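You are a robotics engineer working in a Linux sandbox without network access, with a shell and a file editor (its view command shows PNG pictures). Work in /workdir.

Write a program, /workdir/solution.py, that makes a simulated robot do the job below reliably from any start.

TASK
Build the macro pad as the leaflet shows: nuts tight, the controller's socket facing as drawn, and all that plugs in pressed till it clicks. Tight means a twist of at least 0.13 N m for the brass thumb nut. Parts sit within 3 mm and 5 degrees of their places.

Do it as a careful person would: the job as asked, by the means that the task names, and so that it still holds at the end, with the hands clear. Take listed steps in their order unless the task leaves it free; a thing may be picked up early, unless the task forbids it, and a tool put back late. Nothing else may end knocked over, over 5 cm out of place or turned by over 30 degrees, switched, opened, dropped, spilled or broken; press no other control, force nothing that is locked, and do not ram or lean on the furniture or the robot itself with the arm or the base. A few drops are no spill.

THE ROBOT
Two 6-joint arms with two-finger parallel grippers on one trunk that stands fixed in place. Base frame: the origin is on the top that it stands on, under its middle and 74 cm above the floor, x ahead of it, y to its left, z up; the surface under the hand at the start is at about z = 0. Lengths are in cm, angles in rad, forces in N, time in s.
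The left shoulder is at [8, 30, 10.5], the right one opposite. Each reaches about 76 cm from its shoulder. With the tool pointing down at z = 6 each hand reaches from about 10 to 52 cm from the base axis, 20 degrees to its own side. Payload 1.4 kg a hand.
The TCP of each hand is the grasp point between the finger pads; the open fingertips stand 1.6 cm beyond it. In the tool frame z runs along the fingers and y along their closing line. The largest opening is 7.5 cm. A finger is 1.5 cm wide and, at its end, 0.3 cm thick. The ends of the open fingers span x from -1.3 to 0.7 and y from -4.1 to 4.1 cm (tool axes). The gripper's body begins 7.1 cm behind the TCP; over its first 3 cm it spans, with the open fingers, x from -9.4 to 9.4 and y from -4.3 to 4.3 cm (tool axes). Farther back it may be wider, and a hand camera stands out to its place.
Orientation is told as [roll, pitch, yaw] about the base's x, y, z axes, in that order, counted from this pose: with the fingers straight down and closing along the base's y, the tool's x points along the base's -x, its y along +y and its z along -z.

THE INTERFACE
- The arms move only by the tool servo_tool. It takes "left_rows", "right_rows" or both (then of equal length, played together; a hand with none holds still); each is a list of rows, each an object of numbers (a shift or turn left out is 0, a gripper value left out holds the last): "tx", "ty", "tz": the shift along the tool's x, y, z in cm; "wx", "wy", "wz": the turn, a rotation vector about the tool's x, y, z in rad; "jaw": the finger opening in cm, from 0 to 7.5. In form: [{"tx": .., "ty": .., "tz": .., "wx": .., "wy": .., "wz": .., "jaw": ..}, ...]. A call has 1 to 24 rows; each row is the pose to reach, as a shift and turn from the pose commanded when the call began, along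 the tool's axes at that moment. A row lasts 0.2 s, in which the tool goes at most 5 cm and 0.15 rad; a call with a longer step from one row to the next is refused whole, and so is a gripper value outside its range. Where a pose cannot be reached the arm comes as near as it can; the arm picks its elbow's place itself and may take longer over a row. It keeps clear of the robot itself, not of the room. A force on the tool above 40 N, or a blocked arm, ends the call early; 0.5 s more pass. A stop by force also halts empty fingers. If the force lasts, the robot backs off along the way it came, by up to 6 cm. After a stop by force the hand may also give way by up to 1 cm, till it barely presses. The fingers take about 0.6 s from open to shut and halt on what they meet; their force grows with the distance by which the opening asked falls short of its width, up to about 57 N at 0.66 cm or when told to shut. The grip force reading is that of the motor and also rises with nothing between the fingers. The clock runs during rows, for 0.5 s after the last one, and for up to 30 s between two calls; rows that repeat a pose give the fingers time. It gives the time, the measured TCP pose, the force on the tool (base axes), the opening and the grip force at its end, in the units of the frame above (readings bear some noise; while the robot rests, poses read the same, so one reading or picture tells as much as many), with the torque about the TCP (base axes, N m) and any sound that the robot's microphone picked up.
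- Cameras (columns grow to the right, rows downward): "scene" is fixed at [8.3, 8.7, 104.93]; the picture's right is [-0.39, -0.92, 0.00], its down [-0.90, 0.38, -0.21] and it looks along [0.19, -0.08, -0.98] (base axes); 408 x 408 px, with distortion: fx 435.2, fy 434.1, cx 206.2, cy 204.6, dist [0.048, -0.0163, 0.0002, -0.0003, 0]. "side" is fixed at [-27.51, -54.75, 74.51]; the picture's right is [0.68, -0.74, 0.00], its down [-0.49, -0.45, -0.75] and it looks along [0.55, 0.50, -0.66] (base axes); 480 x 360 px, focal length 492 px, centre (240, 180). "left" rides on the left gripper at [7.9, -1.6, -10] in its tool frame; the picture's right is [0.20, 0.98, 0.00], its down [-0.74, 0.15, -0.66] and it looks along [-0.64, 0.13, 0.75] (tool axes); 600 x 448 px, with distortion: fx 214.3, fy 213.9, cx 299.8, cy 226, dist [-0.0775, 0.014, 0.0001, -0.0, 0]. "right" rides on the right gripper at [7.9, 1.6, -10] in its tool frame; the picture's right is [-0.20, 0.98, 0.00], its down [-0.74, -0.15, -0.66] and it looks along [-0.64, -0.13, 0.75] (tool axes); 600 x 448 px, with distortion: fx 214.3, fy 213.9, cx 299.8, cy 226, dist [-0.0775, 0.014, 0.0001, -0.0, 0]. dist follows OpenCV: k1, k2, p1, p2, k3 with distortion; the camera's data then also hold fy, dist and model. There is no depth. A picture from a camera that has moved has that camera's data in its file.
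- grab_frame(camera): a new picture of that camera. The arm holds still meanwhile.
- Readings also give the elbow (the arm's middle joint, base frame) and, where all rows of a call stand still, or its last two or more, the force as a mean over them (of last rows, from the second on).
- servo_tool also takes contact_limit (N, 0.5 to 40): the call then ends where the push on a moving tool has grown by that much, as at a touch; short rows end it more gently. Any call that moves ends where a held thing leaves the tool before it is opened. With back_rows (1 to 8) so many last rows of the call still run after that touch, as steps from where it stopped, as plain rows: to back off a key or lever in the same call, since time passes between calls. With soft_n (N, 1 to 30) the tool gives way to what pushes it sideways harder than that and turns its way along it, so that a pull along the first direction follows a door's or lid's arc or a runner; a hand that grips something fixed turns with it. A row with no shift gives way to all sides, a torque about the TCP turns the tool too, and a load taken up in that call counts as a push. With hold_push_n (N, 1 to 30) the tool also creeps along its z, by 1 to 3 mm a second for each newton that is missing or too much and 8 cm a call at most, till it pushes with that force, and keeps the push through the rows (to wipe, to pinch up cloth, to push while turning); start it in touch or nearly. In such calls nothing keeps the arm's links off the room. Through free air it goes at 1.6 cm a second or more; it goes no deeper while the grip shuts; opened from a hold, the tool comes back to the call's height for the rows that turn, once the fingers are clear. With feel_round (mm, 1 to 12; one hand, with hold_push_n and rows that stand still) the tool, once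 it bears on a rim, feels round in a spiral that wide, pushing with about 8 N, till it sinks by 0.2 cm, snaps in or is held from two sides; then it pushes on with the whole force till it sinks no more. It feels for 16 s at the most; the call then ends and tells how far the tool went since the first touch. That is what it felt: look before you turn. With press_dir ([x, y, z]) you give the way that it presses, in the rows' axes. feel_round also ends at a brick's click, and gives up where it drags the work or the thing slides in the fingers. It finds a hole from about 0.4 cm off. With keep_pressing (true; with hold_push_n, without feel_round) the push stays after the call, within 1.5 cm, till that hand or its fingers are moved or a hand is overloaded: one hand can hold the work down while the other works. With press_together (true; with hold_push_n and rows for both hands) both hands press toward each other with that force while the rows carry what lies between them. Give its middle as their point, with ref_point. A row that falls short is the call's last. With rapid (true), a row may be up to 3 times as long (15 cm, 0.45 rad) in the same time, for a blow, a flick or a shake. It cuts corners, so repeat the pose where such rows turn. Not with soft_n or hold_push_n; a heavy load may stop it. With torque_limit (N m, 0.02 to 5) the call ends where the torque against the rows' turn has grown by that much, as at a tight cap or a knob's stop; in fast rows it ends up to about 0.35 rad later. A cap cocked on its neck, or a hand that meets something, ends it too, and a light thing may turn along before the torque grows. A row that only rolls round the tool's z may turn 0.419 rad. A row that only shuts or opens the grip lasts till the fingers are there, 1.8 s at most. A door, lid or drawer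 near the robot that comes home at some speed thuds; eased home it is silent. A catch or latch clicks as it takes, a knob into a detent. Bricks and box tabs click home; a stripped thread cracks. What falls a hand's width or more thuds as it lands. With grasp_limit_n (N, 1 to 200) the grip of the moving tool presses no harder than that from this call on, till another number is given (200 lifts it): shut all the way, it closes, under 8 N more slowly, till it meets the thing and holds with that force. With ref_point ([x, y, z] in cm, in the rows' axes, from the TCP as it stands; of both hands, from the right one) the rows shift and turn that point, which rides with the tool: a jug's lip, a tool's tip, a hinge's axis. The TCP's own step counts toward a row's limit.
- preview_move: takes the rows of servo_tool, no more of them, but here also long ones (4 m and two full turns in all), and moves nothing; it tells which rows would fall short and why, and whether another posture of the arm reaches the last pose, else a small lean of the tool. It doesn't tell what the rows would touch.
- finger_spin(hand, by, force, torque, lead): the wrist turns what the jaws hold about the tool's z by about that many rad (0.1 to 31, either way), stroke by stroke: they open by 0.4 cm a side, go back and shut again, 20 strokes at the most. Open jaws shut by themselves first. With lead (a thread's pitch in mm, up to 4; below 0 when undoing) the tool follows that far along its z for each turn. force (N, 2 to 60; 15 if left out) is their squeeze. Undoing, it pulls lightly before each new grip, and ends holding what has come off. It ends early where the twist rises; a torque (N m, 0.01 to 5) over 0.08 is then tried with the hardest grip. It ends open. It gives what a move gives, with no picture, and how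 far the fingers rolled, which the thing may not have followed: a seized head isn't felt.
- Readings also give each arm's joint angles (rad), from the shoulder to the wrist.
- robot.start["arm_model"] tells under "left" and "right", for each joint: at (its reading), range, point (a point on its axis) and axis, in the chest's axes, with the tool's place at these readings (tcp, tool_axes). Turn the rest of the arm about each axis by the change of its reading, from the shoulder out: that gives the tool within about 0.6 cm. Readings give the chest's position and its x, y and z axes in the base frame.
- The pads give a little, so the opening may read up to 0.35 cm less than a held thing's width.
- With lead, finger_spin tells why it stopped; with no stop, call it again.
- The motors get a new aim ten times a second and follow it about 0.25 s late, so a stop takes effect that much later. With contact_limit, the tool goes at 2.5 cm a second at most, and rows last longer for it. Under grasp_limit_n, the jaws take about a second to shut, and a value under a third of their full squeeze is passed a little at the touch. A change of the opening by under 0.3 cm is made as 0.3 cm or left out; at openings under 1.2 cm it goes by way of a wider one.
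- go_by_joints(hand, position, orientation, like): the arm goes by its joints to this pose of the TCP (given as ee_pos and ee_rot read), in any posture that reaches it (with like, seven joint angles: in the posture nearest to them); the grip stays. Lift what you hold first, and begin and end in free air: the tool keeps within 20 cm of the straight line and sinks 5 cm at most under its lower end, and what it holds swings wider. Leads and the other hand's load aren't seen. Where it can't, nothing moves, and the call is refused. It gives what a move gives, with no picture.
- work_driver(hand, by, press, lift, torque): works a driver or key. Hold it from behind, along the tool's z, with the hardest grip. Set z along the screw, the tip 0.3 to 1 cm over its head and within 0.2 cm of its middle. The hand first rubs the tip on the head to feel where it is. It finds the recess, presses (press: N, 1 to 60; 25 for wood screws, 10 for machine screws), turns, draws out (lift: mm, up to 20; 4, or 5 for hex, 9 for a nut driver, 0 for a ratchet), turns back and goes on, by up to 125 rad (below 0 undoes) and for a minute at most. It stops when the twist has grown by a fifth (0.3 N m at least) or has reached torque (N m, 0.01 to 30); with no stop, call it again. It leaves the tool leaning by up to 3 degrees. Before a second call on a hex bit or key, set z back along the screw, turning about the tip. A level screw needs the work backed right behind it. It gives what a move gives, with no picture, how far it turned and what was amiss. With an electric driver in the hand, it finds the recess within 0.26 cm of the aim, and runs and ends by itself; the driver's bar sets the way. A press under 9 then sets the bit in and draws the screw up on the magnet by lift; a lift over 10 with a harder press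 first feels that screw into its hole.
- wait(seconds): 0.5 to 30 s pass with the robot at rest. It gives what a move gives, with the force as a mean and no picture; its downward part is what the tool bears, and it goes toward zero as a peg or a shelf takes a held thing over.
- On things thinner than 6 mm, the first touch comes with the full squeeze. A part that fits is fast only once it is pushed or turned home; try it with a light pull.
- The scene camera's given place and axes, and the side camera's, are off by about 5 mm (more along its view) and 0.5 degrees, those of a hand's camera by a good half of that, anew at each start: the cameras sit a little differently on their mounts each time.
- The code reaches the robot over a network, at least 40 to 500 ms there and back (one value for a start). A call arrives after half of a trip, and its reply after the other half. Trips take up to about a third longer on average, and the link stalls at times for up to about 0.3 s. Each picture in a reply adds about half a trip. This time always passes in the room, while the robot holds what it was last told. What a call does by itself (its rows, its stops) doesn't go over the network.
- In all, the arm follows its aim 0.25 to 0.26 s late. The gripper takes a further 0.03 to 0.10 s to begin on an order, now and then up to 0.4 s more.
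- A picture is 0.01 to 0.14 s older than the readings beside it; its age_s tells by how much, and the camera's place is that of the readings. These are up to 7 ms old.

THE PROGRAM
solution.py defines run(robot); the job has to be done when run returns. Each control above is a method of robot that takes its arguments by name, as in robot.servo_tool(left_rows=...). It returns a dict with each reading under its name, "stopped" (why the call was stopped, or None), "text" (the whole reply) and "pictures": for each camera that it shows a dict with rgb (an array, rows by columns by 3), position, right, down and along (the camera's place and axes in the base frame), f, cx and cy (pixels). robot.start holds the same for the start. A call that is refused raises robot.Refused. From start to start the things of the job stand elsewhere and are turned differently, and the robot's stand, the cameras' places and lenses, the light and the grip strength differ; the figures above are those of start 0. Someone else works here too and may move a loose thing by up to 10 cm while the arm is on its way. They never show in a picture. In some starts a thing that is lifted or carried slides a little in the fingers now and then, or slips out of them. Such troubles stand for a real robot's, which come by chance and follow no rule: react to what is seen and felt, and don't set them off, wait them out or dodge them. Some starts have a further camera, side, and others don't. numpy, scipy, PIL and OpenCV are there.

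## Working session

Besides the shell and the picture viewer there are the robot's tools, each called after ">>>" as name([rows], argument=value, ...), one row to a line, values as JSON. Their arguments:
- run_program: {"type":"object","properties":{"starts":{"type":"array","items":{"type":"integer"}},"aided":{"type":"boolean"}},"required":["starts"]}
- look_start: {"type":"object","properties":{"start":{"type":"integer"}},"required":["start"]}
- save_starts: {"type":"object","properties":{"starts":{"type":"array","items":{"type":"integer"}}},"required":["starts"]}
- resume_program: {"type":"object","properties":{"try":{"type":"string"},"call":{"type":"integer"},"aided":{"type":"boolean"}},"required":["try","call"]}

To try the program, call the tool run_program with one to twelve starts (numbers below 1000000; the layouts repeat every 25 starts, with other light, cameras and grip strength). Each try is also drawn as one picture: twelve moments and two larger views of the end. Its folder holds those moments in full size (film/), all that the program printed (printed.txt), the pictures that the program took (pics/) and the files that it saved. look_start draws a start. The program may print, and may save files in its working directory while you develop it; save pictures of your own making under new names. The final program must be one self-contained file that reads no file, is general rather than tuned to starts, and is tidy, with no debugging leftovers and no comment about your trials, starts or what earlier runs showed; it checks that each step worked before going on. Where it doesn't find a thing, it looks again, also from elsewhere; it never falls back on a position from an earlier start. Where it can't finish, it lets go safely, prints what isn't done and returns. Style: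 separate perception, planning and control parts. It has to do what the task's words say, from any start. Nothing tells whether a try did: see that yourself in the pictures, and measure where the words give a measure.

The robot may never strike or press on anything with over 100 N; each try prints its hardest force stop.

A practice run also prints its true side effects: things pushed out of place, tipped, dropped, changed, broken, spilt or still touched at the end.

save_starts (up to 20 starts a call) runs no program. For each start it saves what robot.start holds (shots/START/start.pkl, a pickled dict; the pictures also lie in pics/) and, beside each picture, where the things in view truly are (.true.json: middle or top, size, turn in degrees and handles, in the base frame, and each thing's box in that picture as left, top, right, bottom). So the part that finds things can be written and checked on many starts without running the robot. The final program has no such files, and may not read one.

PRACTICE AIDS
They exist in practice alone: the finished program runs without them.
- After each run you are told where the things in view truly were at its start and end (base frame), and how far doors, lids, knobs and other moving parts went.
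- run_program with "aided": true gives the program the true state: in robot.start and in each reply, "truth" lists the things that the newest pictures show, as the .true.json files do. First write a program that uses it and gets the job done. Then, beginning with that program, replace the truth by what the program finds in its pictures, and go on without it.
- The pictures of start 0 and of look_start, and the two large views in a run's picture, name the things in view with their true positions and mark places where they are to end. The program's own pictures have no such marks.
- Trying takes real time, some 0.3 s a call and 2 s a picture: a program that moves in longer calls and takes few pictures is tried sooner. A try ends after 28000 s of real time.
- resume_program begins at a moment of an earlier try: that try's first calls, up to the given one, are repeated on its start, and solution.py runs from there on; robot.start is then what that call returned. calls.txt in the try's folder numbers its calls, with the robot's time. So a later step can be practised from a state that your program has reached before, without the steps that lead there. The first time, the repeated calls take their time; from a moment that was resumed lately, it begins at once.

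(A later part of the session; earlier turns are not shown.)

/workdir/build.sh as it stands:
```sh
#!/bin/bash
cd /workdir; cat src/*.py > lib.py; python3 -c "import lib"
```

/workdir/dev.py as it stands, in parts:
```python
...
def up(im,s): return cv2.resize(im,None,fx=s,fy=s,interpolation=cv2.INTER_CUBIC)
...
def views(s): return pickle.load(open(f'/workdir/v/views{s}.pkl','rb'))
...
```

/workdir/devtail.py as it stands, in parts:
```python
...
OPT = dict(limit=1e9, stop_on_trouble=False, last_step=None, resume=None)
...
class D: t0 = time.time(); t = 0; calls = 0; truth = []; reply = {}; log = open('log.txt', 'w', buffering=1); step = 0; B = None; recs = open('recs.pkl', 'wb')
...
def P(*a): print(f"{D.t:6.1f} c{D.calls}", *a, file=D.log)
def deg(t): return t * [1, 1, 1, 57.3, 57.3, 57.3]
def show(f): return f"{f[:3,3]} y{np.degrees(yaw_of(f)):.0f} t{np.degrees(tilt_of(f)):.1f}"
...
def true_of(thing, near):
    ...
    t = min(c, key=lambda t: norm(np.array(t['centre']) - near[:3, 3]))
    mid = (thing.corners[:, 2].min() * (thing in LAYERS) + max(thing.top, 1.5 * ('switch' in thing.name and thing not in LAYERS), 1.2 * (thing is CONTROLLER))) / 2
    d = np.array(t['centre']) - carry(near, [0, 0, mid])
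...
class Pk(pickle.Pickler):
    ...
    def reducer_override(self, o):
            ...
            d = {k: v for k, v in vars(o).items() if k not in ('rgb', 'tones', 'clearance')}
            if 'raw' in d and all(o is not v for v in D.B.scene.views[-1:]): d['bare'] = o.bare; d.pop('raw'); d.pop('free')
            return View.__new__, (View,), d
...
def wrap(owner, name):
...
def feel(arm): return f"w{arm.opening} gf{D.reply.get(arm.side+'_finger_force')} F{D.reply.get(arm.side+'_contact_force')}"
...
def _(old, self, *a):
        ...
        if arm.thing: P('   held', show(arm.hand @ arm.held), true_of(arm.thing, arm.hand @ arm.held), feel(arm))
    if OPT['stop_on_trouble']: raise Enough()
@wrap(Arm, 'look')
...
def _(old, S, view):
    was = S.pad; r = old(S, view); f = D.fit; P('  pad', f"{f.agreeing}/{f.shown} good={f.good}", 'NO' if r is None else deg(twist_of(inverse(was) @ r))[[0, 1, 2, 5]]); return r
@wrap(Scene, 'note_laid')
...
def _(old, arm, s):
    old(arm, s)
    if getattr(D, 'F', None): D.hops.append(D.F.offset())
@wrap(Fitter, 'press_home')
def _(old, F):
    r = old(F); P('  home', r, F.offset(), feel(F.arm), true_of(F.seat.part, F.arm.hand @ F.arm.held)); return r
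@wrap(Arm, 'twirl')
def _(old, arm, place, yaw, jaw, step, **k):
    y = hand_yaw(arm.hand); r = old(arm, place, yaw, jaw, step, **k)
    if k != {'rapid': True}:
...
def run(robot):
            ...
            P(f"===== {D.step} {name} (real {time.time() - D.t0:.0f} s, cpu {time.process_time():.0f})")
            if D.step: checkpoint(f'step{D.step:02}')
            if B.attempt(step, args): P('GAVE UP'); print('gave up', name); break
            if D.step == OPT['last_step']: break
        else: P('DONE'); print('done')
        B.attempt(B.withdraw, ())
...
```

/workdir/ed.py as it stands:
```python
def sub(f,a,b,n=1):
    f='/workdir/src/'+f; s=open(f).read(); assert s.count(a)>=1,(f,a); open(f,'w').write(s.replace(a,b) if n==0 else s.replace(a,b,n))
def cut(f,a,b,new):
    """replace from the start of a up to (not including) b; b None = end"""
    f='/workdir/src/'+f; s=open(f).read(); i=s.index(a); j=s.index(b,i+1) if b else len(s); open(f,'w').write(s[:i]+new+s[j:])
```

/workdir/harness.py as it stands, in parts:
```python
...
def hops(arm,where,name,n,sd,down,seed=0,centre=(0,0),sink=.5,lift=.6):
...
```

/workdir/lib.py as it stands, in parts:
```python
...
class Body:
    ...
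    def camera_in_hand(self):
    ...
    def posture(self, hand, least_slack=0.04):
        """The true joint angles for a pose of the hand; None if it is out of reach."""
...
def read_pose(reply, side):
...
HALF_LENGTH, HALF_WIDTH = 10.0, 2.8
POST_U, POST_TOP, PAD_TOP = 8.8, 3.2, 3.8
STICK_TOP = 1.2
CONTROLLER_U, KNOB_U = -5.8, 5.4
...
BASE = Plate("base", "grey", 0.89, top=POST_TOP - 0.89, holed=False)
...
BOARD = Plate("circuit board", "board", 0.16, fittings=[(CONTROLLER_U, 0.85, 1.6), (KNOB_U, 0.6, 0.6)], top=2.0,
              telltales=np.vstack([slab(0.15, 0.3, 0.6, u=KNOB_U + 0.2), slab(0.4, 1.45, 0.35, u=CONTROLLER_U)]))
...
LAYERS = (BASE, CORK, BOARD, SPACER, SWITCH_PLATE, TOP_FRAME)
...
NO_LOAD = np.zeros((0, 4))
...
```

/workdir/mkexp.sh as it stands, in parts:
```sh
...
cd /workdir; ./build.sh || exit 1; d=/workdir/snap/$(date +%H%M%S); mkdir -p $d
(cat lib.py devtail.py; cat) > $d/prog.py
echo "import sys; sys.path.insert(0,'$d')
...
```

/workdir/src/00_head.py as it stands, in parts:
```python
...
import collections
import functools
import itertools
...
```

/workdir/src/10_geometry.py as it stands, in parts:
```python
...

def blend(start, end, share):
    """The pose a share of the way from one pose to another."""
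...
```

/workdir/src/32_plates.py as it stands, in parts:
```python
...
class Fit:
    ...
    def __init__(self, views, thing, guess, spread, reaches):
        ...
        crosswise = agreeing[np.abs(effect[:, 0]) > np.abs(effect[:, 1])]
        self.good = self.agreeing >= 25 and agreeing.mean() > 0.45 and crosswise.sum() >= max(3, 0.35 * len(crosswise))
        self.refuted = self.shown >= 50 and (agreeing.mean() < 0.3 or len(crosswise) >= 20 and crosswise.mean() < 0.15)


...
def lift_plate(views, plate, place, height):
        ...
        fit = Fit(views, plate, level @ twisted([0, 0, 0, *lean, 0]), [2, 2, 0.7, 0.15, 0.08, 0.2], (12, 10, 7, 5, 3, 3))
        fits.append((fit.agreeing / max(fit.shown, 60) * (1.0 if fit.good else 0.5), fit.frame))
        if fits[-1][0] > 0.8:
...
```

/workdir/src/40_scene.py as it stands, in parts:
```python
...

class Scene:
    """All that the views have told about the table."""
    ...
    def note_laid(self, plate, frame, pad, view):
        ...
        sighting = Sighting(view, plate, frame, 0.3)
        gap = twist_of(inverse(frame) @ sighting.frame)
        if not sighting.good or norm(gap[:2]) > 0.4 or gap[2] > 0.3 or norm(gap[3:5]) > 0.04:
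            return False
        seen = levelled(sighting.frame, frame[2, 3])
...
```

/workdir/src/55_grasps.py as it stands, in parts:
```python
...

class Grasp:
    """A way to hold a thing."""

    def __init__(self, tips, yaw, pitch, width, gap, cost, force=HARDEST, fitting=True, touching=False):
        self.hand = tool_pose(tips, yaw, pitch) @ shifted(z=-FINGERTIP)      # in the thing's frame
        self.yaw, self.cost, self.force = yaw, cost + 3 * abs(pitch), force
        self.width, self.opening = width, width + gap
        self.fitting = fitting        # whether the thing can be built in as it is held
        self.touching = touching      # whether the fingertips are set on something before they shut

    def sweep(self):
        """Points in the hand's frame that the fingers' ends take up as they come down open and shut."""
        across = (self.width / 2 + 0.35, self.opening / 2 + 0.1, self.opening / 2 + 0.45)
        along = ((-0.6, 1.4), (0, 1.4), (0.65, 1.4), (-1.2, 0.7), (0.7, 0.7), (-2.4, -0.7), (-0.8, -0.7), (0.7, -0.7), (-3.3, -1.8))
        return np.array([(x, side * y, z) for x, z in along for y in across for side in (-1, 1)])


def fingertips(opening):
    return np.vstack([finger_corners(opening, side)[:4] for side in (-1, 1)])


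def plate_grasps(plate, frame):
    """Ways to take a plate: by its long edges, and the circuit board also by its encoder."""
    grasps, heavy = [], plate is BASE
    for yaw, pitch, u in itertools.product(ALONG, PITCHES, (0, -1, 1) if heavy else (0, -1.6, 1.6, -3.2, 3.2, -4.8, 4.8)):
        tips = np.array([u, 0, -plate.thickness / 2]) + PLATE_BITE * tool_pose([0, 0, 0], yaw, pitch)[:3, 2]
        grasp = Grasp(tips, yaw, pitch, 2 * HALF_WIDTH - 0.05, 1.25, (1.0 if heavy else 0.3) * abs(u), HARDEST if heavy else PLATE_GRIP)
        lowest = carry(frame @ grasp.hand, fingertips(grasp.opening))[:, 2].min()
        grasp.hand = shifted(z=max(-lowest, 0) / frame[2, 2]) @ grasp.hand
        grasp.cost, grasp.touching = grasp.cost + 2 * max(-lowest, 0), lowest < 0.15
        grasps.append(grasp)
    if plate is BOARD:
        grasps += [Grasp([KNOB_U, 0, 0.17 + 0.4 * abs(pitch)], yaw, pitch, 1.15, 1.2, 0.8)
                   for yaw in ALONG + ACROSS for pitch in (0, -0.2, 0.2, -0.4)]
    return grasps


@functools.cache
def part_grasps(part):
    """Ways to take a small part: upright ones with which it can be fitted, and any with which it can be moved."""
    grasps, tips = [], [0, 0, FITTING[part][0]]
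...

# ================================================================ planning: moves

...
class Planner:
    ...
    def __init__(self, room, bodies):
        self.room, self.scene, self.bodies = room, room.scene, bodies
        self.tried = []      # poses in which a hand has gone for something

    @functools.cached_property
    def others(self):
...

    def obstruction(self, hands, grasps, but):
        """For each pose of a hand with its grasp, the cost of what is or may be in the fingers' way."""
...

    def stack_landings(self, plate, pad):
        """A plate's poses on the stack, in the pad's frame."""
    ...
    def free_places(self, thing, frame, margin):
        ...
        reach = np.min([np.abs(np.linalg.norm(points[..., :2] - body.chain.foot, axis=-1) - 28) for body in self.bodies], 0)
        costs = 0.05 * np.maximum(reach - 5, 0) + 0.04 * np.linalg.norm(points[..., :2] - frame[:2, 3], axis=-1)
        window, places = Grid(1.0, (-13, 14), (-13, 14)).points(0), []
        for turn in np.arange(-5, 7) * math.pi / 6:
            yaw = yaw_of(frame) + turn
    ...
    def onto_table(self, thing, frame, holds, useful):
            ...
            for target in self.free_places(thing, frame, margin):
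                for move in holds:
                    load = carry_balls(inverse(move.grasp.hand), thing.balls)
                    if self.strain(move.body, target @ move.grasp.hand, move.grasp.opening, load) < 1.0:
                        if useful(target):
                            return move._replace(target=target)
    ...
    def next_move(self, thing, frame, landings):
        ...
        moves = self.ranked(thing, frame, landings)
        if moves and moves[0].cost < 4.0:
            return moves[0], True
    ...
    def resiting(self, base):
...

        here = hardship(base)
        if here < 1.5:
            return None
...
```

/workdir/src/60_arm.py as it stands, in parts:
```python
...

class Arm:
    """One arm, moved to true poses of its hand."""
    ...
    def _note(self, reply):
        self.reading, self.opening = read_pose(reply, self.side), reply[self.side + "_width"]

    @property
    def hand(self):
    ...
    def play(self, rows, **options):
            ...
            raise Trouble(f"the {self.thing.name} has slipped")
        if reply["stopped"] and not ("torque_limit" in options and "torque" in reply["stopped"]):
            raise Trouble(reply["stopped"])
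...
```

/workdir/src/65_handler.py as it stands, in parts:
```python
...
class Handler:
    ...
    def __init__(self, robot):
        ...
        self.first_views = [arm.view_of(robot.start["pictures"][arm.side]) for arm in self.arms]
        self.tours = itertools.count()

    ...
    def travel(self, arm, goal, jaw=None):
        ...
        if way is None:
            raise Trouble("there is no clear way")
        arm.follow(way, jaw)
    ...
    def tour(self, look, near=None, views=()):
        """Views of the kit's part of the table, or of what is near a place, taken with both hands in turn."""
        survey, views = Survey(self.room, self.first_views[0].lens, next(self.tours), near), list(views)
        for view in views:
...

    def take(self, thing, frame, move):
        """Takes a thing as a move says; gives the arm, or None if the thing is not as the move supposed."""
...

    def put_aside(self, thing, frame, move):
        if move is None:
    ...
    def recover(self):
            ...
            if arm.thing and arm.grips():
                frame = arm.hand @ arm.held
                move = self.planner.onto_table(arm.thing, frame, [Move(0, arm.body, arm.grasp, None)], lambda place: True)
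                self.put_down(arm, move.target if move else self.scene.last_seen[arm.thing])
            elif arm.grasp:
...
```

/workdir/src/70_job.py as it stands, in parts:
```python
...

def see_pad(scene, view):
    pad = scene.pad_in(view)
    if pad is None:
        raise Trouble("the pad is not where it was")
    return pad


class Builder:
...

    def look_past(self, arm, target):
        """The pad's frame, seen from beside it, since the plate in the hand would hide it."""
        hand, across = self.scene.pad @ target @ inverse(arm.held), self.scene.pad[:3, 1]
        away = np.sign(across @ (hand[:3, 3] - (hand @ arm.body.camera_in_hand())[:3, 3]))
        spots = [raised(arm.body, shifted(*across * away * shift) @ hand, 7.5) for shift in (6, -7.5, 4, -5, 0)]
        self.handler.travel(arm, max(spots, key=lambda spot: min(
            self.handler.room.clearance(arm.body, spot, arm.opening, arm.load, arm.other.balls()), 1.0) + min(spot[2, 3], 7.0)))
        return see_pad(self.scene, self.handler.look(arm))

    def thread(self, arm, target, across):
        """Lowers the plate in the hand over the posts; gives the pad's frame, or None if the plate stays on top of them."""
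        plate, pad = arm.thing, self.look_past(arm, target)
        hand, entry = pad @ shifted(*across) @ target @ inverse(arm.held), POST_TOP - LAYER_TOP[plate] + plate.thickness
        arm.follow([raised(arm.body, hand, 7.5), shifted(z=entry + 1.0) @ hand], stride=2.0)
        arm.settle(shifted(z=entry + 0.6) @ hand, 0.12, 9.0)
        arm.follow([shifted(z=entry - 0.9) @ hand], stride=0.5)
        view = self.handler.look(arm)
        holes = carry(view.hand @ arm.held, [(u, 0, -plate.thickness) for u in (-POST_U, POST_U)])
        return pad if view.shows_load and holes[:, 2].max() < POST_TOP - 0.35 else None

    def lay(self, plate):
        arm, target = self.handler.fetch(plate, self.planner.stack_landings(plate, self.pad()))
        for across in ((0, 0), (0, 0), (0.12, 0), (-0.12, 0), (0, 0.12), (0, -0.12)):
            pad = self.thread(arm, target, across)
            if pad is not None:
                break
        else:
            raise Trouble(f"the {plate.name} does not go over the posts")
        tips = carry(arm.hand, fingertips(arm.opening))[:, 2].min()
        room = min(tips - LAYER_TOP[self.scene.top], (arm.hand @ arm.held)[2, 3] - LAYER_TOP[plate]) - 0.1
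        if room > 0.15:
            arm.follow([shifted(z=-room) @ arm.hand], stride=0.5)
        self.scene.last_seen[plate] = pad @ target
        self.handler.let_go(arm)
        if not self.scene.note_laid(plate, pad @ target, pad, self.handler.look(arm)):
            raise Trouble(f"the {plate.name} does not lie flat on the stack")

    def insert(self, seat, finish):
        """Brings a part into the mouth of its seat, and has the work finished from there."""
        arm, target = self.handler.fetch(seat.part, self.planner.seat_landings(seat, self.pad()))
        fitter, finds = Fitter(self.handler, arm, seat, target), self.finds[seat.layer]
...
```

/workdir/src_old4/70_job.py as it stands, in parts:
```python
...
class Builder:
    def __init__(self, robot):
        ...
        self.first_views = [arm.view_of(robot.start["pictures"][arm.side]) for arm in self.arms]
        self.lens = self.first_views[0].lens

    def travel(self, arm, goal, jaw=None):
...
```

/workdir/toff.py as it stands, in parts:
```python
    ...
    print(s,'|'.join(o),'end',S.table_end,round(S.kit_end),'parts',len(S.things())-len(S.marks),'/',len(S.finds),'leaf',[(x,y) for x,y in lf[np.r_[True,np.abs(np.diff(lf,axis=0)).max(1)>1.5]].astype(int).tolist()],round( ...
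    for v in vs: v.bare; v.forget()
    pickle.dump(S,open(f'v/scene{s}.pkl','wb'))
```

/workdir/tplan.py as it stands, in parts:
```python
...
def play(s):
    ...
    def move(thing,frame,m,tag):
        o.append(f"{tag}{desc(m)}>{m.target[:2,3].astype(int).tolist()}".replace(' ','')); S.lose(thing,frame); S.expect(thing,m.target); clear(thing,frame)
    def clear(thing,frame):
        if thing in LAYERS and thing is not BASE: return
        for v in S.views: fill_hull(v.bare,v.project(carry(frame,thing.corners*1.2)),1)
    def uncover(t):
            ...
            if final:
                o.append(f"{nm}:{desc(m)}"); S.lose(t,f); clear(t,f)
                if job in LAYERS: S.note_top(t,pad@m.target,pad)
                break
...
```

```bash
cd /workdir; python3 - <<'E'
from ed import *
cut('55_grasps.py','class Grasp:','# ================================================================ planning: moves','''class Grasp:
    """A way to hold a thing."""

    def __init__(self, tips, yaw, pitch, width, gap, cost, force=HARDEST, fitting=True, touching=False, first=None):
        self.hand = tool_pose(tips, yaw, pitch) @ shifted(z=-FINGERTIP)      # in the thing's frame
        self.yaw, self.cost, self.force = yaw, cost + 3 * abs(pitch), force
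        self.width, self.opening = width, width + gap
        self.fitting = fitting        # whether the thing can be built in as it is held
        self.touching = touching      # whether the fingertips are set on something before they shut
        self.first = first or self    # a wider grasp that first squares the thing up between the fingers

    def sweep(self):
        """Points in the hand's frame that the fingers' ends take up as they come down open and shut."""
        across = (self.width / 2 + 0.35, self.opening / 2 + 0.1, self.opening / 2 + 0.45)
        along = ((-0.6, 1.4), (0, 1.4), (0.65, 1.4), (-1.2, 0.7), (0.7, 0.7), (-2.4, -0.7), (-0.8, -0.7), (0.7, -0.7), (-3.3, -1.8))
        return np.array([(x, side * y, z) for x, z in along for y in across for side in (-1, 1)])


def fingertips(opening):
    return np.vstack([finger_corners(opening, side)[:4] for side in (-1, 1)])


def plate_grasps(plate, frame, floor):
    """Ways to take a plate: by its long edges, and the circuit board also by its encoder.

    The floor tells how high what lies under the plate is at some points.
    """
    grasps, heavy = [], plate is BASE
    for yaw, pitch, u in itertools.product(ALONG, PITCHES, (0, -1, 1) if heavy else (0, -1.6, 1.6, -3.2, 3.2, -4.8, 4.8)):
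        tips = np.array([u, 0, -plate.thickness / 2]) + PLATE_BITE * tool_pose([0, 0, 0], yaw, pitch)[:3, 2]
        grasps.append(Grasp(tips, yaw, pitch, 2 * HALF_WIDTH - 0.05, 1.25, (1.0 if heavy else 0.3) * abs(u), HARDEST if heavy else PLATE_GRIP))
    tips = np.array([[carry(frame @ grasp.hand, fingertips(opening)) for opening in (grasp.opening, grasp.width)] for grasp in grasps])
    for grasp, (opened, shut) in zip(grasps, (tips[..., 2] - floor(tips)).min(-1)):
        rise = max(-opened, -shut, 0)
        grasp.hand = shifted(z=rise / frame[2, 2]) @ grasp.hand
        grasp.cost, grasp.touching = grasp.cost + 2 * rise + 4 * (rise > PLATE_BITE), opened + rise < 0.15
    if plate is BOARD:
        grasps += [Grasp([KNOB_U, 0, 0.17 + 0.4 * abs(pitch)], yaw, pitch, 1.15, 1.2, 0.8)
                   for yaw in ALONG + ACROSS for pitch in (0, -0.2, 0.2, -0.4)]
    return grasps


@functools.cache
def part_grasps(part):
    """Ways to take a small part: upright ones with which it can be fitted, and any with which it can be moved."""
    grasps, tips = [], [0, 0, FITTING[part][0]]
    for yaw in ALONG + ACROSS if part.turns else np.arange(-5, 7) * math.pi / 6:
        width = 2 * part.half_sizes[0 if yaw in ACROSS else 1] - 0.12
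        if part is not CONTROLLER:
            grasps.append(Grasp(tips, yaw, 0, width, 1.0, 0))
        elif yaw in ACROSS:      # by the header on its board
            grasps.append(Grasp(tips, yaw, 0, 0.89, 0.5, 0, touching=True, first=Grasp([0, 0, 0.35], yaw, 0, width, 1.0, 0, PLATE_GRIP)))
        grasps += [Grasp([0, 0, 0.3 + 0.55 * abs(pitch)], yaw, pitch, width, 1.1, 0.3 * width, fitting=False) for pitch in PITCHES + (0.85,)]
    return grasps


''')
sub('55_grasps.py','''        self.tried = []      # poses in which a hand has gone for something
''','''        self.tried = []      # poses in which a hand has gone for something
        self.shunned = []    # poses in which a hand could not put something down
''')
cut('55_grasps.py','    def obstruction(','    def stack_landings','''    def obstruction(self, thing, frame, grasps):
        """For each grasp on a thing at this pose, the cost of what is or may be in the fingers' way."""
        points = np.array([carry(frame @ grasp.hand, grasp.sweep()) for grasp in grasps])
        struck = (points[..., 2] < self.scene.heights(points, 0.15, (thing,))) & (points[..., 2] > 0)
        unsure = (points[..., 2] < 1.8) & ~self.scene.vacant(points)
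        strange = unsure & (points[..., 2] < STICK_TOP + 0.1) & self.scene.occupied(points, thing, frame)
        return 0.05 * unsure.sum(1) + 0.35 * strange.sum(1) + 3.0 * struck.any(1) + 0.5 * struck.sum(1)

    def repetition(self, hand):
        """The cost of going for something as a hand has before: with the fingers at the same spots, or in the same pose."""
        near = [old for old in self.tried if distance(hand, old) < 0.8 and abs(hand[:3, 1] @ old[:3, 1]) > 0.9]
        return sum(0.8 + 0.8 * (norm(turn_vector(inverse(hand) @ old)) < 0.15) for old in near)

    def moves(self, thing, frame, landings):
        """All the ways to take a thing at this pose to one of its landings."""
        def floor(points):
            tops = self.scene.heights(points, 0.1, (thing,) + PARTS)
            return tops * (tops < points[..., 2] + PLATE_BITE + 0.3)

        for grasp in plate_grasps(thing, frame, floor) if thing in LAYERS else part_grasps(thing):
            for body in self.bodies:
                if body.posture(frame @ grasp.hand) is not None:
                    cost, target = min(landings(body, grasp), key=lambda landing: landing[0], default=(math.inf, None))
                    if cost < math.inf:
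                        cost += grasp.cost + self.strain(body, frame @ grasp.first.hand, grasp.first.opening)
                    if cost < math.inf:
                        yield Move(cost, body, grasp, target)

    def ranked(self, thing, frame, landings):
        """Those moves, the safest first."""
        moves = list(self.moves(thing, frame, landings))
        if not moves:
            return []
        costs = self.obstruction(thing, frame, [move.grasp.first for move in moves])
        costs += [self.repetition(frame @ move.grasp.hand) for move in moves]
        return sorted((move._replace(cost=move.cost + cost) for move, cost in zip(moves, costs)), key=lambda move: move.cost)

    def viewpoints(self, body, lens, opening, thing, held, hand):
        """Poses near one over the pad from which the camera sees the pad past the plate in the hand, the best first."""
        plate, pad, load = self.scene.top, self.scene.pad, carry_balls(held, thing.balls)
        points = carry(self.scene.marks[plate].frame, plate.points)
        sides = ((plate.normals[:, 1] > 0.9, 25), (plate.normals[:, 1] < -0.9, 25), (np.abs(plate.normals[:, 0]) > 0.9, 8))
        free = cv2.erode(beside_gripper(lens, body, opening, carry(held, thing.corners)), np.ones((17, 17)), borderValue=0)
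        back, options = pad[:3, 0] * np.sign(pad[:3, 0] @ hand[:3, 0]), []
        for along, across in itertools.product((2.5, 5.0, 0.0), (6.5, -6.5, 8.0, -8.0, 5.0, -5.0)):
            spot = raised(body, shifted(*along * back + across * pad[:3, 1]) @ hand, 7.5)
            gap, camera = self.room.clearance(body, spot, opening, load, self.others[body]), spot @ body.camera_in_hand()
            if gap > 0 and carry(spot, load[:, :3])[:, 2].min() > PAD_TOP + 0.8:
                shown = sample(free, lens.project(carry(inverse(camera), points)), cv2.INTER_NEAREST, cv2.BORDER_CONSTANT)
                worth = shown * np.minimum(level_sharpness(lens, camera, points) / 10, 1) ** 2
                options.append((sum(min(worth[side].sum() / enough, 1) for side, enough in sides)
                                + 0.3 * min(gap, 1.5) - 0.03 * distance(spot, hand), spot))
        return [spot for _, spot in sorted(options, key=lambda option: -option[0])]

''')
sub('55_grasps.py','''        costs = 0.05 * np.maximum(reach - 5, 0) + 0.04 * np.linalg.norm(points[..., :2] - frame[:2, 3], axis=-1)
''','''        costs = 0.05 * np.maximum(reach - 5, 0) + 0.04 * np.linalg.norm(points[..., :2] - frame[:2, 3], axis=-1)
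        costs += 0.15 * np.maximum(18 - np.hypot(grid.x, grid.y), 0) + 0.1 * np.maximum(self.scene.table_end + 12 - grid.y, 0)
''')
sub('55_grasps.py','''                for move in holds:
                    load = carry_balls(inverse(move.grasp.hand), thing.balls)
                    if self.strain(move.body, target @ move.grasp.hand, move.grasp.opening, load) < 1.0:
''','''                for move in holds:
                    hand, load = target @ move.grasp.hand, carry_balls(inverse(move.grasp.hand), thing.balls)
                    if all(distance(hand, old) > 5 for old in self.shunned) and self.strain(move.body, hand, move.grasp.opening, load) < 1.0:
''')
sub('55_grasps.py','''        if moves and moves[0].cost < 4.0:''','''        if moves and moves[0].cost < 3.2:''')
sub('55_grasps.py','''        here = hardship(base)
        if here < 1.5:''','''        here = hardship(base) if tilt_of(base) < 0.035 and base[2, 3] < BASE.rest + 0.3 else math.inf
        if here < 1.5:''')
# ---- arm
sub('60_arm.py','''        if reply["stopped"] and not''','''        if "leant" in reply["text"]:
            raise Trouble("the arm has met something")
        if reply["stopped"] and not''')
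# ---- handler
cut('65_handler.py','    def take(','    def put_aside','''    def close_on(self, arm, thing, frame, grasp):
        """Brings the open fingers down round a thing and shuts them."""
        hand, near = (frame @ shifted(z=height) @ grasp.hand for height in (0, 0.7 if grasp.first is not grasp else 1.4))
        arm.follow([near], stride=2.0)
        arm.settle(near, 0.1)
        if arm.miss(near) > 0.5:
            raise Trouble(f"the hand does not get to the {thing.name}")
        if abs(arm.opening - grasp.opening) > 0.3:
            arm.set_jaw(grasp.opening)
        arm.grasp = grasp
        arm.follow([hand], stride=0.7)
        if arm.hand[2, 3] > hand[2, 3] + 0.6:
            raise Trouble(f"something beside the {thing.name} is in the fingers' way")
        arm.settle(hand, 0.09, tries=2)
        if grasp.touching:
            arm.press(2)
        arm.set_jaw(0, grasp_limit_n=grasp.force)
        if not arm.grips():
            raise Trouble(f"the fingers have missed the {thing.name}")
        held = inverse(grasp.hand)
        held[[0, 2], 3] = (inverse(arm.hand) @ frame)[[0, 2], 3]
        return held

    def take(self, thing, frame, move):
        """Takes a thing as a move says; gives the arm, or None if the thing is not as the move supposed."""
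        arm, grasp = self.arm_with(move.body), move.grasp
        self.park(arm.other)
        hand, opening = frame @ grasp.hand, grasp.first.opening
        try:
            self.travel(arm, self.room.above(arm.body, hand, CRUISE if thing in LAYERS else HOVER, opening), opening)
        except NoWay:
            self.planner.tried += [hand, hand]
            return None
        frame = self.scene.confirm(thing, frame, self.look(arm))
        if frame is None:
            return None
        self.planner.tried.append(frame @ grasp.hand)
        arm.grasp = grasp.first
        arm.follow([frame @ shifted(z=2.6) @ grasp.first.hand], stride=2.5)
        held = self.close_on(arm, thing, frame, grasp.first)
        if grasp.first is not grasp:
            frame = levelled(arm.hand @ held, 0)
            arm.set_jaw(opening, grasp_limit_n=HARDEST)
            held = self.close_on(arm, thing, frame, grasp)
        arm.thing, arm.held = thing, held
        self.scene.lose(thing, frame)
        arm.follow([shifted(z=height) @ arm.hand for height in (0.6, 1.6, 3.4)], stride=1.0)
        self.look(arm)
        return arm

    def let_go(self, arm):
        """Opens the fingers and draws the hand straight up."""
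        grasp, arm.thing = arm.grasp, None
        if arm.opening < grasp.opening - 0.1 or arm.squeeze > 3:
            arm.set_jaw(min(max(grasp.opening, arm.opening + 0.5), WIDE_OPEN), grasp_limit_n=HARDEST)
        arm.grasp, clear = None, shifted(z=2.5) @ arm.hand
        arm.follow([clear, self.room.above(arm.body, clear, HOVER, arm.opening)], stride=2.0)

    def put_down(self, arm, place):
        thing, hand = arm.thing, place @ inverse(arm.held)
        self.planner.shunned.append(hand)
        self.travel(arm, shifted(z=3.5) @ hand)
        arm.settle(shifted(z=1.6) @ hand, 0.3, 9.0)
        arm.follow([shifted(z=0.3) @ hand], stride=0.7)
        arm.press(2)
        self.planner.shunned.pop()
        self.scene.expect(thing, levelled(arm.hand @ arm.held, thing.rest))
        self.let_go(arm)

''')
sub('65_handler.py','''            raise Trouble("there is no clear way")''','''            raise NoWay("there is no clear way")''')
sub('60_arm.py','''class Arm:''','''class NoWay(Trouble):
    """A hand can't get to a pose."""


class Arm:''')
sub('60_arm.py','''        self.reading, self.opening = read_pose(reply, self.side), reply[self.side + "_width"]
''','''        self.reading, self.opening = read_pose(reply, self.side), reply[self.side + "_width"]
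        self.squeeze = reply[self.side + "_finger_force"]
''')
sub('65_handler.py','''                frame = arm.hand @ arm.held
                move = self.planner.onto_table(arm.thing, frame, [Move(0, arm.body, arm.grasp, None)], lambda place: True)
''','''                frame, hold = arm.hand @ arm.held, copy.copy(arm.grasp)
                hold.hand = inverse(arm.held)
                move = self.planner.onto_table(arm.thing, frame, [Move(0, arm.body, hold, None)], lambda place: True)
''')
sub('00_head.py','import functools','import copy\nimport functools')
# ---- job
sub('70_job.py','''    pad = scene.pad_in(view)
    if pad is None:
        raise Trouble("the pad is not where it was")
    return pad
''','''    pad, good = scene.pad_in(view)
    if pad is None:
        raise Trouble("the pad is not where it was")
    return pad if good or not strictly else None
''')
sub('70_job.py','def see_pad(scene, view):','''def see_pad(scene, view, strictly=False):
    """The pad's frame as a view shows it; strictly, None unless the view shows it well."""''')
cut('70_job.py','    def look_past(','    def insert(','''    def look_past(self, arm, target):
        """The pad's frame, seen from beside it, since the plate in the hand would hide it."""
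        hand = self.scene.pad @ target @ inverse(arm.held)
        for spot in self.planner.viewpoints(arm.body, self.handler.lens, arm.opening, arm.thing, arm.held, hand)[:3]:
            self.handler.travel(arm, spot)
            pad = see_pad(self.scene, self.handler.look(arm), strictly=True)
            if pad is not None:
                return pad
        self.scene.lose(self.scene.top, self.scene.marks[self.scene.top].frame)
        raise Trouble("the pad is not to be seen past the plate")

    def is_threaded(self, arm):
        """Whether a view shows both holes of the plate in the hand below the posts' tops."""
        view = self.handler.look(arm)
        holes = carry(view.hand @ arm.held, [(u, 0, -arm.thing.thickness) for u in (-POST_U, POST_U)])
        return view.shows_load and holes[:, 2].max() < POST_TOP - 0.35

    def thread(self, arm, target, across):
        """Lowers the plate in the hand over the posts; gives the pad's frame, or None if the plate stays on top of them."""
        plate, pad = arm.thing, self.look_past(arm, target)
        hand = pad @ shifted(*across, POST_TOP - LAYER_TOP[plate] + plate.thickness) @ target @ inverse(arm.held)
        arm.follow([raised(arm.body, hand, 7.5), shifted(z=1.0) @ hand], stride=2.0)
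        arm.settle(shifted(z=0.6) @ hand, 0.12, 9.0)
        arm.follow([shifted(z=-SINK) @ hand], stride=0.4)
        for turn in (1, -1):
            if arm.hand[2, 3] > hand[2, 3] - 0.25:
                arm.nudge(spiral(0.18, 0.45, 3 * turn))
        if arm.hand[2, 3] < hand[2, 3] - 0.15:
            arm.nudge([(0, 0, -0.2), (0, 0, -0.4)])
            for _ in range(2):
                if self.is_threaded(arm):
                    return pad
                arm.nudge(spiral(0.2, 0.5, 3))
        arm.follow([shifted(z=2.0) @ arm.hand], stride=1.0)
        return None

    def lower(self, plate):
        """Fetches a plate and lets it down over the posts; gives the pad's frame."""
        arm, target = self.handler.fetch(plate, self.planner.stack_landings(plate, self.pad()))
        for across in ((0, 0), (0, 0), (0.2, 0), (-0.2, 0), (0, 0.2), (0, -0.2)):
            pad = self.thread(arm, target, across)
            if pad is not None or norm(turn_vector(arm.grasp.hand @ arm.held)) > 0.2:
                break
        if pad is None:
            raise Trouble(f"the {plate.name} does not go over the posts")
        tips = carry(arm.hand, fingertips(arm.opening))[:, 2].min()
        room = min(tips - LAYER_TOP[self.scene.top], (arm.hand @ arm.held)[2, 3] - LAYER_TOP[plate]) - 0.1
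        if room > 0.15:
            arm.follow([shifted(z=-room) @ arm.hand], stride=0.5)
        self.scene.last_seen[plate] = pad @ target
        self.handler.let_go(arm)
        return self.scene.note_laid(plate, pad @ target, pad, self.handler.look(arm))

    def lay(self, plate):
        pad, frame = self.pad(), self.handler.locate(plate)
        home = turned_like(plate, pad @ shifted(z=LAYER_TOP[plate]), frame)
        if lies_at(frame, home):
            self.scene.note_top(plate, frame, pad)
        elif not self.lower(plate):
            raise Trouble(f"the {plate.name} does not lie flat on the stack")

''')
sub('70_job.py','''        """Fetches a plate and lets it down over the posts; gives the pad's frame."""''','''        """Fetches a plate and lets it down over the posts; False if it is not seen to lie flat there."""''')
sub('40_scene.py','''        gap = twist_of(inverse(frame) @ sighting.frame)
        if not sighting.good or norm(gap[:2]) > 0.4 or gap[2] > 0.3 or norm(gap[3:5]) > 0.04:
''','''        if not sighting.good or not lies_at(sighting.frame, frame):
''')
sub('40_scene.py','''class Scene:''','''def lies_at(frame, place):
    """Whether a plate seen at this pose lies flat at that place."""
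    gap = twist_of(inverse(place) @ frame)
    return norm(gap[:2]) < 0.4 and gap[2] < 0.3 and norm(gap[3:]) < 0.04


class Scene:''')
sub('10_geometry.py','''def blend(''','''def spiral(inner, outer, turns):
    """24 level shifts that wind out from one radius to another and come back to the middle."""
    radii, angles = np.r_[np.linspace(inner, outer, 22), 0, 0], np.linspace(0, 2 * math.pi * turns, 24)
    return np.c_[radii * np.cos(angles), radii * np.sin(angles), 0 * radii]


def blend(''')
sub('65_handler.py','''        self.tours = itertools''','''        self.lens = self.first_views[0].lens
        self.tours = itertools''')
sub('65_handler.py','Survey(self.room, self.first_views[0].lens,','Survey(self.room, self.lens,')
s=open('devtail.py').read()
s=s.replace("max(thing.top,","max(thing.relief(np.zeros(3), 20),").replace("d['bare'] = o.bare","d['ground'] = o.ground")
s=s.replace("""'NO' if r is None else deg(twist_of(inverse(was) @ r))[[0, 1, 2, 5]]); return r""","""'NO' if r[0] is None else deg(twist_of(inverse(was) @ r[0]))[[0, 1, 2, 5]]); return r""")
s=s.replace("""    if getattr(D, 'F', None): D.hops.append(D.F.offset())""","""    if getattr(D, 'F', None): D.hops.append(D.F.offset())
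    elif arm.thing in LAYERS and len(s) > 20: P('  wiggle', deg(twist_of(inverse(D.B.scene.pad @ shifted(z=POST_TOP + arm.thing.thickness)) @ arm.hand @ arm.held)), feel(arm))
@wrap(Handler, 'close_on')
def _(old, H, arm, thing, frame, grasp):
    r = old(H, arm, thing, frame, grasp)
    if thing is CONTROLLER: P('  closed', feel(arm), deg(twist_of(inverse(frame @ grasp.hand) @ arm.hand)))
    return r""")
s=s.replace("""            if D.step: checkpoint""","""            if D.step in OPT.get('skip', ()): continue
            if D.step: checkpoint""")
s=s.replace("""P('GAVE UP'); print('gave up', name); break""","""
                P('GAVE UP'); print('gave up', name)
                if D.step < 8 or not OPT.get('go_on'): break""")
s=s.replace("""    if OPT['stop_on_trouble']""","""        elif arm.grasp: P('   fingers', show(arm.hand), feel(arm))
    if OPT['stop_on_trouble']""")
open('devtail.py','w').write(s)
E
./build.sh; sed -i 's/v.bare; v.forget()/v.ground; v.forget()/' toff.py; sed -i 's/fill_hull(v.bare/fill_hull(v.ground/' tplan.py
(python3 toff.py 0 1 2 3 4 5 6 7 > v/o1.txt 2>&1 &  python3 toff.py 8 9 10 11 12 13 14 > v/o2.txt 2>&1; wait); cut -c1-200 v/o1.txt v/o2.txt
```

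```text
0 ba 0.1,0.2,0.1 y-0|co 0.1,0.0,-0.0 y-0|bo 0.1,-0.0,-0.1 y0|sp 0.0,-0.0,0.0 y0|pl 0.1,0.1,-0.0 y-0|fr 0.2,0.1,-0.1 y0 end -45.0 30 parts 13 / 13 leaf [(51, -32), (49, 40)] 13 s
1 ba 0.2,-0.2,0.1 y-0|co 0.3,-0.2,-0.0 y-0|bo 0.2,-0.1,0.1 y-1|sp 0.2,-0.2,0.0 y0|pl 0.2,-0.1,-0.1 y-0|fr 0.3,-0.1,-0.0 y-0 end -75.0 -1 parts 13 / 14 leaf [(58, -65), (54, -64), (51, -63), (58, -20),
2 ba -0.0,-0.0,0.1 y0|co -0.0,-0.0,0.0 y-0|bo -0.1,-0.0,-0.1 y-0|sp -0.1,-0.1,0.0 y-0|pl -0.0,0.1,-0.0 y-0|fr 0.0,0.0,-0.1 y-0 end -55.0 20 parts 13 / 13 leaf [(52, -41), (49, 30)] 11 s
3 ba -0.3,0.0,0.1 y-1|co -0.2,0.0,0.0 y0|bo -0.3,-0.1,-0.0 y-0|sp -0.1,-0.1,0.1 y-0|pl -0.2,0.0,-0.1 y0|fr -0.2,0.0,-0.1 y0 end -56.0 20 parts 13 / 15 leaf [(54, -50), (52, -49), (56, -6), (48, 30)] 1
4 ba -0.1,-0.1,-0.0 y0|co -0.0,-0.1,-0.0 y0|bo 0.1,-0.2,-0.0 y1|sp 0.1,-0.1,0.0 y0|pl -0.2,-0.1,-0.0 y0|fr -0.1,-0.0,-0.1 y1 end -75.0 -1 parts 12 / 12 leaf [(50, -58), (51, -15), (48, 10)] 12 s
5 ba 0.1,0.1,0.1 y-0|co 0.1,0.1,-0.0 y-0|bo -0.0,-0.0,-0.0 y-0|sp -0.0,-0.0,0.0 y-0|pl 0.1,0.0,-0.0 y-0|fr 0.1,-0.0,-0.1 y0 end -45.0 29 parts 13 / 14 leaf [(49, -34), (48, 40)] 10 s
6 ba -0.1,0.0,0.0 y0|co -0.1,0.0,-0.0 y-1|bo -0.1,-0.0,-0.1 y-1|sp -0.2,-0.0,0.0 y-0|pl -0.1,0.1,-0.0 y-0|fr -0.1,0.1,-0.1 y0 end -55.0 20 parts 13 / 16 leaf [(49, -38), (52, 4), (48, 30)] 11 s
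7 ba -0.1,0.0,-0.1 y-0|cork MISSING|bo -0.1,0.0,-0.2 y-0|sp -0.0,-0.0,-0.1 y0|pl -0.2,0.1,-0.0 y0|fr -0.1,0.0,-0.2 y-0 end -65.0 9 parts 13 / 13 leaf [(56, -49), (50, -48), (57, 20), (48, 21)] 12 s
8 ba 0.0,-0.1,0.1 y-0|co 0.1,-0.1,-0.0 y1|bo 0.1,-0.1,-0.1 y-0|sp 0.0,-0.1,0.0 y-0|pl -0.1,-0.0,-0.0 y0|fr -0.0,0.0,-0.1 y0 end -45.0 30 parts 12 / 12 leaf [(52, -22), (53, 20), (48, 40)] 11 s
9 ba -0.4,0.1,0.1 y-0|cork MISSING|bo -0.3,0.1,-0.1 y0|sp -0.3,0.0,0.0 y-0|pl -0.3,0.1,-0.1 y0|fr -0.2,0.1,-0.1 y0 end -54.0 19 parts 13 / 14 leaf [(49, -31), (48, 10), (58, 11), (48, 31)] 11 s
10 ba -0.0,0.0,0.1 y-1|co 0.1,-0.0,-0.0 y-0|bo -0.1,-0.0,-0.0 y0|sp -0.0,-0.1,0.0 y-0|pl -0.0,0.1,0.0 y0|fr 0.1,-0.0,-0.1 y0 end -65.0 9 parts 12 / 13 leaf [(55, -53), (53, -52), (49, 20)] 10 s
11 ba -0.4,-0.0,0.1 y-1|co -0.2,-0.2,-0.1 y-1|bo -0.3,-0.2,-0.2 y-0|spacer MISSING|pl -0.1,0.0,-0.0 y-0|fr -0.0,-0.1,-0.2 y-0 end -76.0 -2 parts 13 / 14 leaf [(56, -68), (52, -67), (49, -66), (46, -65
12 ba -0.0,-0.1,0.1 y-0|co -0.0,0.0,0.0 y0|bo 0.0,-0.1,-0.0 y-0|sp 0.0,-0.0,0.0 y0|pl -0.1,-0.0,-0.1 y0|fr 0.0,0.0,-0.1 y0 end -55.0 19 parts 13 / 14 leaf [(46, -49), (52, -6), (48, 30)] 12 s
13 ba -0.2,-0.2,0.1 y0|co -0.1,0.0,0.1 y1|bo 0.0,-0.1,0.0 y-0|sp 0.0,-0.0,-0.0 y0|pl -0.3,0.0,-0.0 y-0|fr -0.2,0.1,-0.1 y0 end -55.0 20 parts 12 / 13 leaf [(50, -35), (52, 7), (48, 31)] 11 s
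14 ba 0.1,0.0,0.1 y-0|co 0.1,-0.0,-0.0 y-0|bo -0.1,-0.0,-0.1 y0|sp 0.0,-0.1,0.0 y-0|pl 0.1,0.1,-0.0 y-0|fr 0.1,0.1,-0.1 y-0 end -45.0 30 parts 12 / 14 leaf [(53, -34), (53, 8), (48, 40)] 10 s
```

```bash
cd /workdir; python3 - <<'E'
from ed import *
sub('32_plates.py','''        self.good = self.agreeing >= 25 and agreeing.mean() > 0.45 and crosswise.sum() >= max(3, 0.35 * len(crosswise))
''','''        self.anchored = crosswise.sum() >= 3                                # whether they fix its place lengthwise
        self.good = self.anchored and self.agreeing >= 25 and agreeing.mean() > 0.45 and crosswise.mean() >= 0.35
''')
sub('32_plates.py','(1.0 if fit.good else 0.5)','(1.0 if fit.anchored else 0.4)')
s=open('tplan.py').read()
s=s.replace("""    def clear(thing,frame):""","""    cur={b:R.parking(b) for b in P.bodies}
    def check(thing,frame,m,dest):
        b=m.body; g=m.grasp; hov=R.above(b,frame@g.hand,CRUISE if thing in LAYERS else 6.5,g.first.opening)
        for x in P.bodies:
            if x is not b:
                if route(R,x,cur[x],R.parking(x),7.5,NO_LOAD,NO_LOAD) is None: o.append('NOPARK')
                cur[x]=R.parking(x)
        if route(R,b,cur[b],hov,g.first.opening,NO_LOAD,P.others[b]) is None: o.append('NOWAY1')
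        held=inverse(g.hand); goal=shifted(z=3.5)@dest@g.hand
        if thing in LAYERS and dest[2,3]>1:
            vp=P.viewpoints(b,S.views[0].lens,g.width,thing,held,dest@g.hand)
            if not vp: o.append('NOVIEW')
            else: goal=vp[0]; o.append(str((inverse(S.pad)@goal)[:2,3].round(0).astype(int).tolist()).replace(' ',''))
        if route(R,b,shifted(z=3.4)@frame@g.hand,goal,g.width,carry_balls(held,thing.balls),P.others[b]) is None: o.append('NOWAY2')
        cur[b]=R.above(b,dest@g.hand,6.5)
    def clear(thing,frame):""")
s=s.replace("""S.lose(thing,frame); S.expect(thing,m.target); clear""","""S.lose(thing,frame); check(thing,frame,m,m.target); S.expect(thing,m.target); clear""")
s=s.replace("""S.lose(t,f); clear(t,f)""","""S.lose(t,f); check(t,f,m,pad@m.target); clear(t,f)""")
s=s.replace("NOPARK')","NOPARK')").replace("if job in LAYERS: S.note_top","if job in LAYERS: S.note_top")
open('tplan.py','w').write(s)
E
./build.sh; (python3 toff.py 7 9 > v/o1.txt 2>&1 &  python3 toff.py 11 13 > v/o2.txt 2>&1; wait); cut -c1-150 v/o1.txt v/o2.txt; (python3 tplan.py 0 1 2 3 4 5 6 7 > v/o1.txt 2>&1 &  python3 tplan.py 8 9 10 11 12 13 14 > v/o2.txt 2>&1; wait); cat v/o1.txt v/o2.txt
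```

```text
7 ba 0.1,0.0,0.0 y-0|co 0.1,0.1,-0.0 y0|bo 0.0,0.0,-0.1 y-0|sp 0.1,-0.0,0.0 y0|pl -0.1,0.1,-0.1 y0|fr -0.0,0.0,-0.1 y-0 end -65.0 9 parts 13 / 13 leaf
9 ba -0.4,0.1,0.1 y-0|co -0.2,0.2,-0.0 y-0|bo -0.3,0.1,-0.1 y0|sp -0.3,0.0,0.0 y-0|pl -0.3,0.1,-0.1 y0|fr -0.2,0.1,-0.1 y0 end -54.0 19 parts 13 / 14 
11 ba -0.4,-0.0,0.1 y-1|co -0.2,-0.2,-0.1 y-1|bo -0.3,-0.2,-0.2 y-0|spacer MISSING|pl -0.1,0.0,-0.0 y-0|fr -0.0,-0.1,-0.2 y-0 end -76.0 -2 parts 13 / 
13 ba -0.2,-0.2,0.1 y0|co -0.1,0.0,0.1 y1|bo 0.0,-0.1,0.0 y-0|sp 0.0,-0.0,-0.0 y0|pl -0.3,0.0,-0.0 y-0|fr -0.2,0.1,-0.1 y0 end -55.0 20 parts 12 / 13 
0 base[16, -5] h=inf,inf site:l0.4>[20,-7] (4s) cors:r0.2 [-2,-8] cirb:r0.0 [-2,-8] spa:r1.1 [-3,-8] swip:l0.0 [0,5] topf:l0.2 [0,5] nut:l0.8 nut:r0.2 con:r0.3 dis:r0.3 reds:r0.2 yels:r0.0 gres:l0.0 blus:r0.0 redk:l0.0 yelk:r0.0 grek[45,2]:l1.1p-11>[32,9] grek:l0.0 bluk:l0.1 kno:r0.0 7s/0
1 base[24, -38] h=0.3,0.3 (2s) cors:r0.2 [-2,-8] cirb:r0.6 [-2,-8] spa:r0.8p-11 [3,8] swip:r0.0 [0,5] topf:r0.2 [0,-6] nut:r0.1 nut:r0.1 con:r5.2 dis:r0.5 reds:r0.3 yels:r0.1 gres:r0.0 blus:r0.0 redk:r0.6 yelk:r0.0 grek[55,-14]:r3.3p-23>[34,-15] grek:r0.0 bluk:r1.4 kno[50,-65]:r4.6p-40>[32,-51] kno:r0.0 5s/1
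2 base[17, -14] h=inf,inf site:r0.1>[19,-11] (2s) cors:r0.2 [2,8] cirb:r0.7 [2,8] spa:r0.2 [2,8] swip:r0.0 [0,5] topf:l0.4 [0,6] nut:r0.1 nut:r0.1 con:r0.6 dis:r0.6 reds:r0.5 yels:r0.3 gres:l0.0 blus:r0.5 redk:l0.2 yelk:r0.3 grek[56,6]:l2.2p-32>[32,7] grek:l0.1 bluk:l0.1 kno:r0.8 5s/0
3 base[12, -12] h=inf,inf site:r0.2>[14,-12] (2s) cors:r0.2 [3,8] cirb:r2.9p11E [1,-5] spa:r5.6 [3,8] swip:l0.0 [-3,5] topf:l0.4 [0,6] nut:r1.6 nut:r0.8 con:r0.5 dis:r0.3 reds:r0.3 yels:r0.3 gres:r0.3 blus:r0.0 redk:l0.0 yelk:r0.3 grek:l0.0 bluk:l0.2 kno:r0.0 6s/1
4 base[24, -38] h=0.3,0.3 (1s) cors:r0.2 [-2,-8] cirb:r0.2 [-2,-8] spa:r0.8p-11 [-3,-8] swip:r0.0 [0,5] topf:r0.2 [0,-7] nut:r0.1 nut:r0.1 con:r0.3 dis:r2.0 reds:r0.0 yels:r0.0 gres:r0.0 blus:r0.0 redk:r0.8 yelk:unseen grek:r0.0 bluk:r1.0 kno[11,-35]:r3.7p23>[16,-49] kno:r0.0 4s/1
5 base[14, 0] h=0.3,0.3 (2s) cors:r0.2 [2,8] cirb:r1.6p11E [5,7] spa:r0.2 [2,8] swip:l0.0 [0,5] topf:l0.2 [0,6] nut:r0.1 nut:r0.1 con:r0.3 dis:r2.3 reds:r3.7 yels:r0.3 gres:r0.4 blus:r0.3 redk:l0.1 yelk:l0.2 grek:l0.3 bluk:l0.0 kno:l0.1 4s/0
6 base[24, -17] h=0.3,0.3 (2s) clear-circ:r0.8E>[16,-29] cors:r0.2 [2,8] cirb:r1.3E [5,-8] spa:r1.1 [3,8] swip:r0.0 [0,5] topf:r1.0p-11 [0,5] nut:r0.1 nut:r0.9 con[5,13]:r1.0>[14,11] con:r0.4 dis:r0.3 reds:r0.3 yels[50,-46]:r1.0p-11>[30,-33] yels:r0.3 gres:r0.6 blus:r0.3 redk[8,-3]:l1.7p23>[18,-5] redk:r0.3 yelk:r0.3 grek:r1.2 bluk:r0.3 kno:r0.0 6s/1
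7 base[28, -27] h=0.3,0.3 (2s) clear-circ:r0.8E>[13,-52] cors:r0.3 [-2,-8] cirb:r0.8E [5,-5] spa:r5.2 [2,8] swip:r0.0 [0,5] topf:r0.2 [0,-6] nut:r0.1 nut:r0.4 con:r0.3 dis[44,-60]:r2.1p-23>[28,-51] dis:r0.0 reds:r0.1 yels[14,-36]:r1.9p23>[22,-41] yels:r0.0 gres:r0.1 blus:r0.2 redk:r0.1 yelk:r2.2 grek:r0.1 bluk:r0.0 kno:r0.0 6s/1
8 base[24, -9] h=0.3,0.3 (1s) cors:r0.2 [3,8] cirb:r1.4p11E [5,7] spa:r0.2 [3,8] swip:l0.5 [0,5] topf:l0.7 [0,6] nut:r0.2 nut[30,19]:l0.0>[18,5] nut:r0.1 con:r0.7 dis:r0.3 reds:l0.1 yels:r0.7 gres[29,13]:l0.0>[20,3] gres:r0.3 blus:r0.5 redk:l0.2 yelk:l1.1 grek:r0.3 bluk:unseen kno:r0.3 4s/0
9 base[23, -17] h=0.3,0.3 (2s) NOCLEAR cors:r5.9 [2,8] cirb:r0.8E [5,-8] spa:r0.0 [2,8] swip:r0.0 [0,5] topf:r0.8p-11 [0,5] nut:r0.1 nut:r0.1 con:r0.3 dis:l0.5 reds:NONE[ 11.6 -25.5] yels:r0.5 gres:r0.3 blus:r1.6 redk:r0.3 yelk:r0.3 grek:r0.3 bluk:r0.2 kno:r2.0 6s/1
10 base[24, -29] h=0.3,0.3 (2s) cors:r0.2 [-2,-8] cirb:r0.2 [-2,-8] spa:r0.2 [2,5] swip:r0.0 [0,5] topf:r0.6 [0,-6] nut:r0.4 nut:r1.1 con:unseen dis:r0.0 reds:r0.0 yels:r0.0 gres:r0.0 blus:NONE[ 14.7 -29.3] redk:r0.0 yelk:r0.0 grek:r0.0 bluk:r0.1 kno:r0.0 5s/1
11 base[15, -62] h=inf,inf site:r0.1>[12,-58] (2s) cors:r0.6 [2,8] cirb:r0.8 [2,8] spa:unseen swip:r0.0 [2,8] topf:r0.4 [0,6] nut:r1.0 nut:r0.1 con[34,-18]:l4.4p-40>[30,-24] con:r0.4 dis:r0.3 reds:r0.3 yels:r0.3 gres:r0.3 blus:r0.3 redk:r0.3 yelk:r1.8 grek:r0.3 bluk:r0.3 kno:r0.3 4s/0
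12 base[23, -21] h=0.3,0.3 (1s) cors:r0.2 [2,8] cirb:r1.7 [2,6] spa:r0.2 [2,8] swip:r0.0 [0,5] topf:r0.9p-11 [0,5] nut[53,3]:l1.7p-23>[32,-9] nut:r0.1 nut:r1.3 con:r0.3 dis:r2.0 reds:r0.3 yels:r0.3 gres[46,0]:l1.3p11>[30,-7] gres:r0.0 blus:r0.1 redk:r0.4 yelk[49,4]:l1.7p-23>[32,-9] yelk:r0.3 grek:r0.0 bluk:r0.0 kno:r0.0 5s/1
13 base[9, -15] h=inf,inf site:r0.1>[16,-21] (6s) clear-circ:r0.5>[11,-44] cors:r0.9 [0,6] cirb:r0.8E [3,8] NOWAY2 spa:r0.7 [0,6] swip:r0.7 [0,5] topf:l1.6p-23 [0,5] nut[50,15]:l1.1p-11>[32,9] nut:r0.1 nut:r0.1 con[8,1]:l2.2p23>[16,7] con:r0.3 dis:r0.0 reds:r0.0 yels:r0.0 gres:r0.0 blus:r1.2 redk[38,6]:l1.0>[32,7] redk:r0.5 yelk:r0.0 grek:r0.0 bluk:unseen kno:r0.3 10s/1
14 base[22, -1] h=0.3,0.3 (2s) cors:r0.2 [-2,-8] cirb:r1.0 [-3,-8] spa:r0.2 [-2,-8] swip:l0.1 [0,5] topf:l0.2 [0,-7] nut:r3.0 nut:l0.8 con:r1.0 dis:r0.0 reds:r0.0 yels:r0.0 gres:r0.0 blus:r0.0 redk:r0.0 yelk:unseen grek:l0.0 bluk:l0.4 kno:l0.0 5s/0
```

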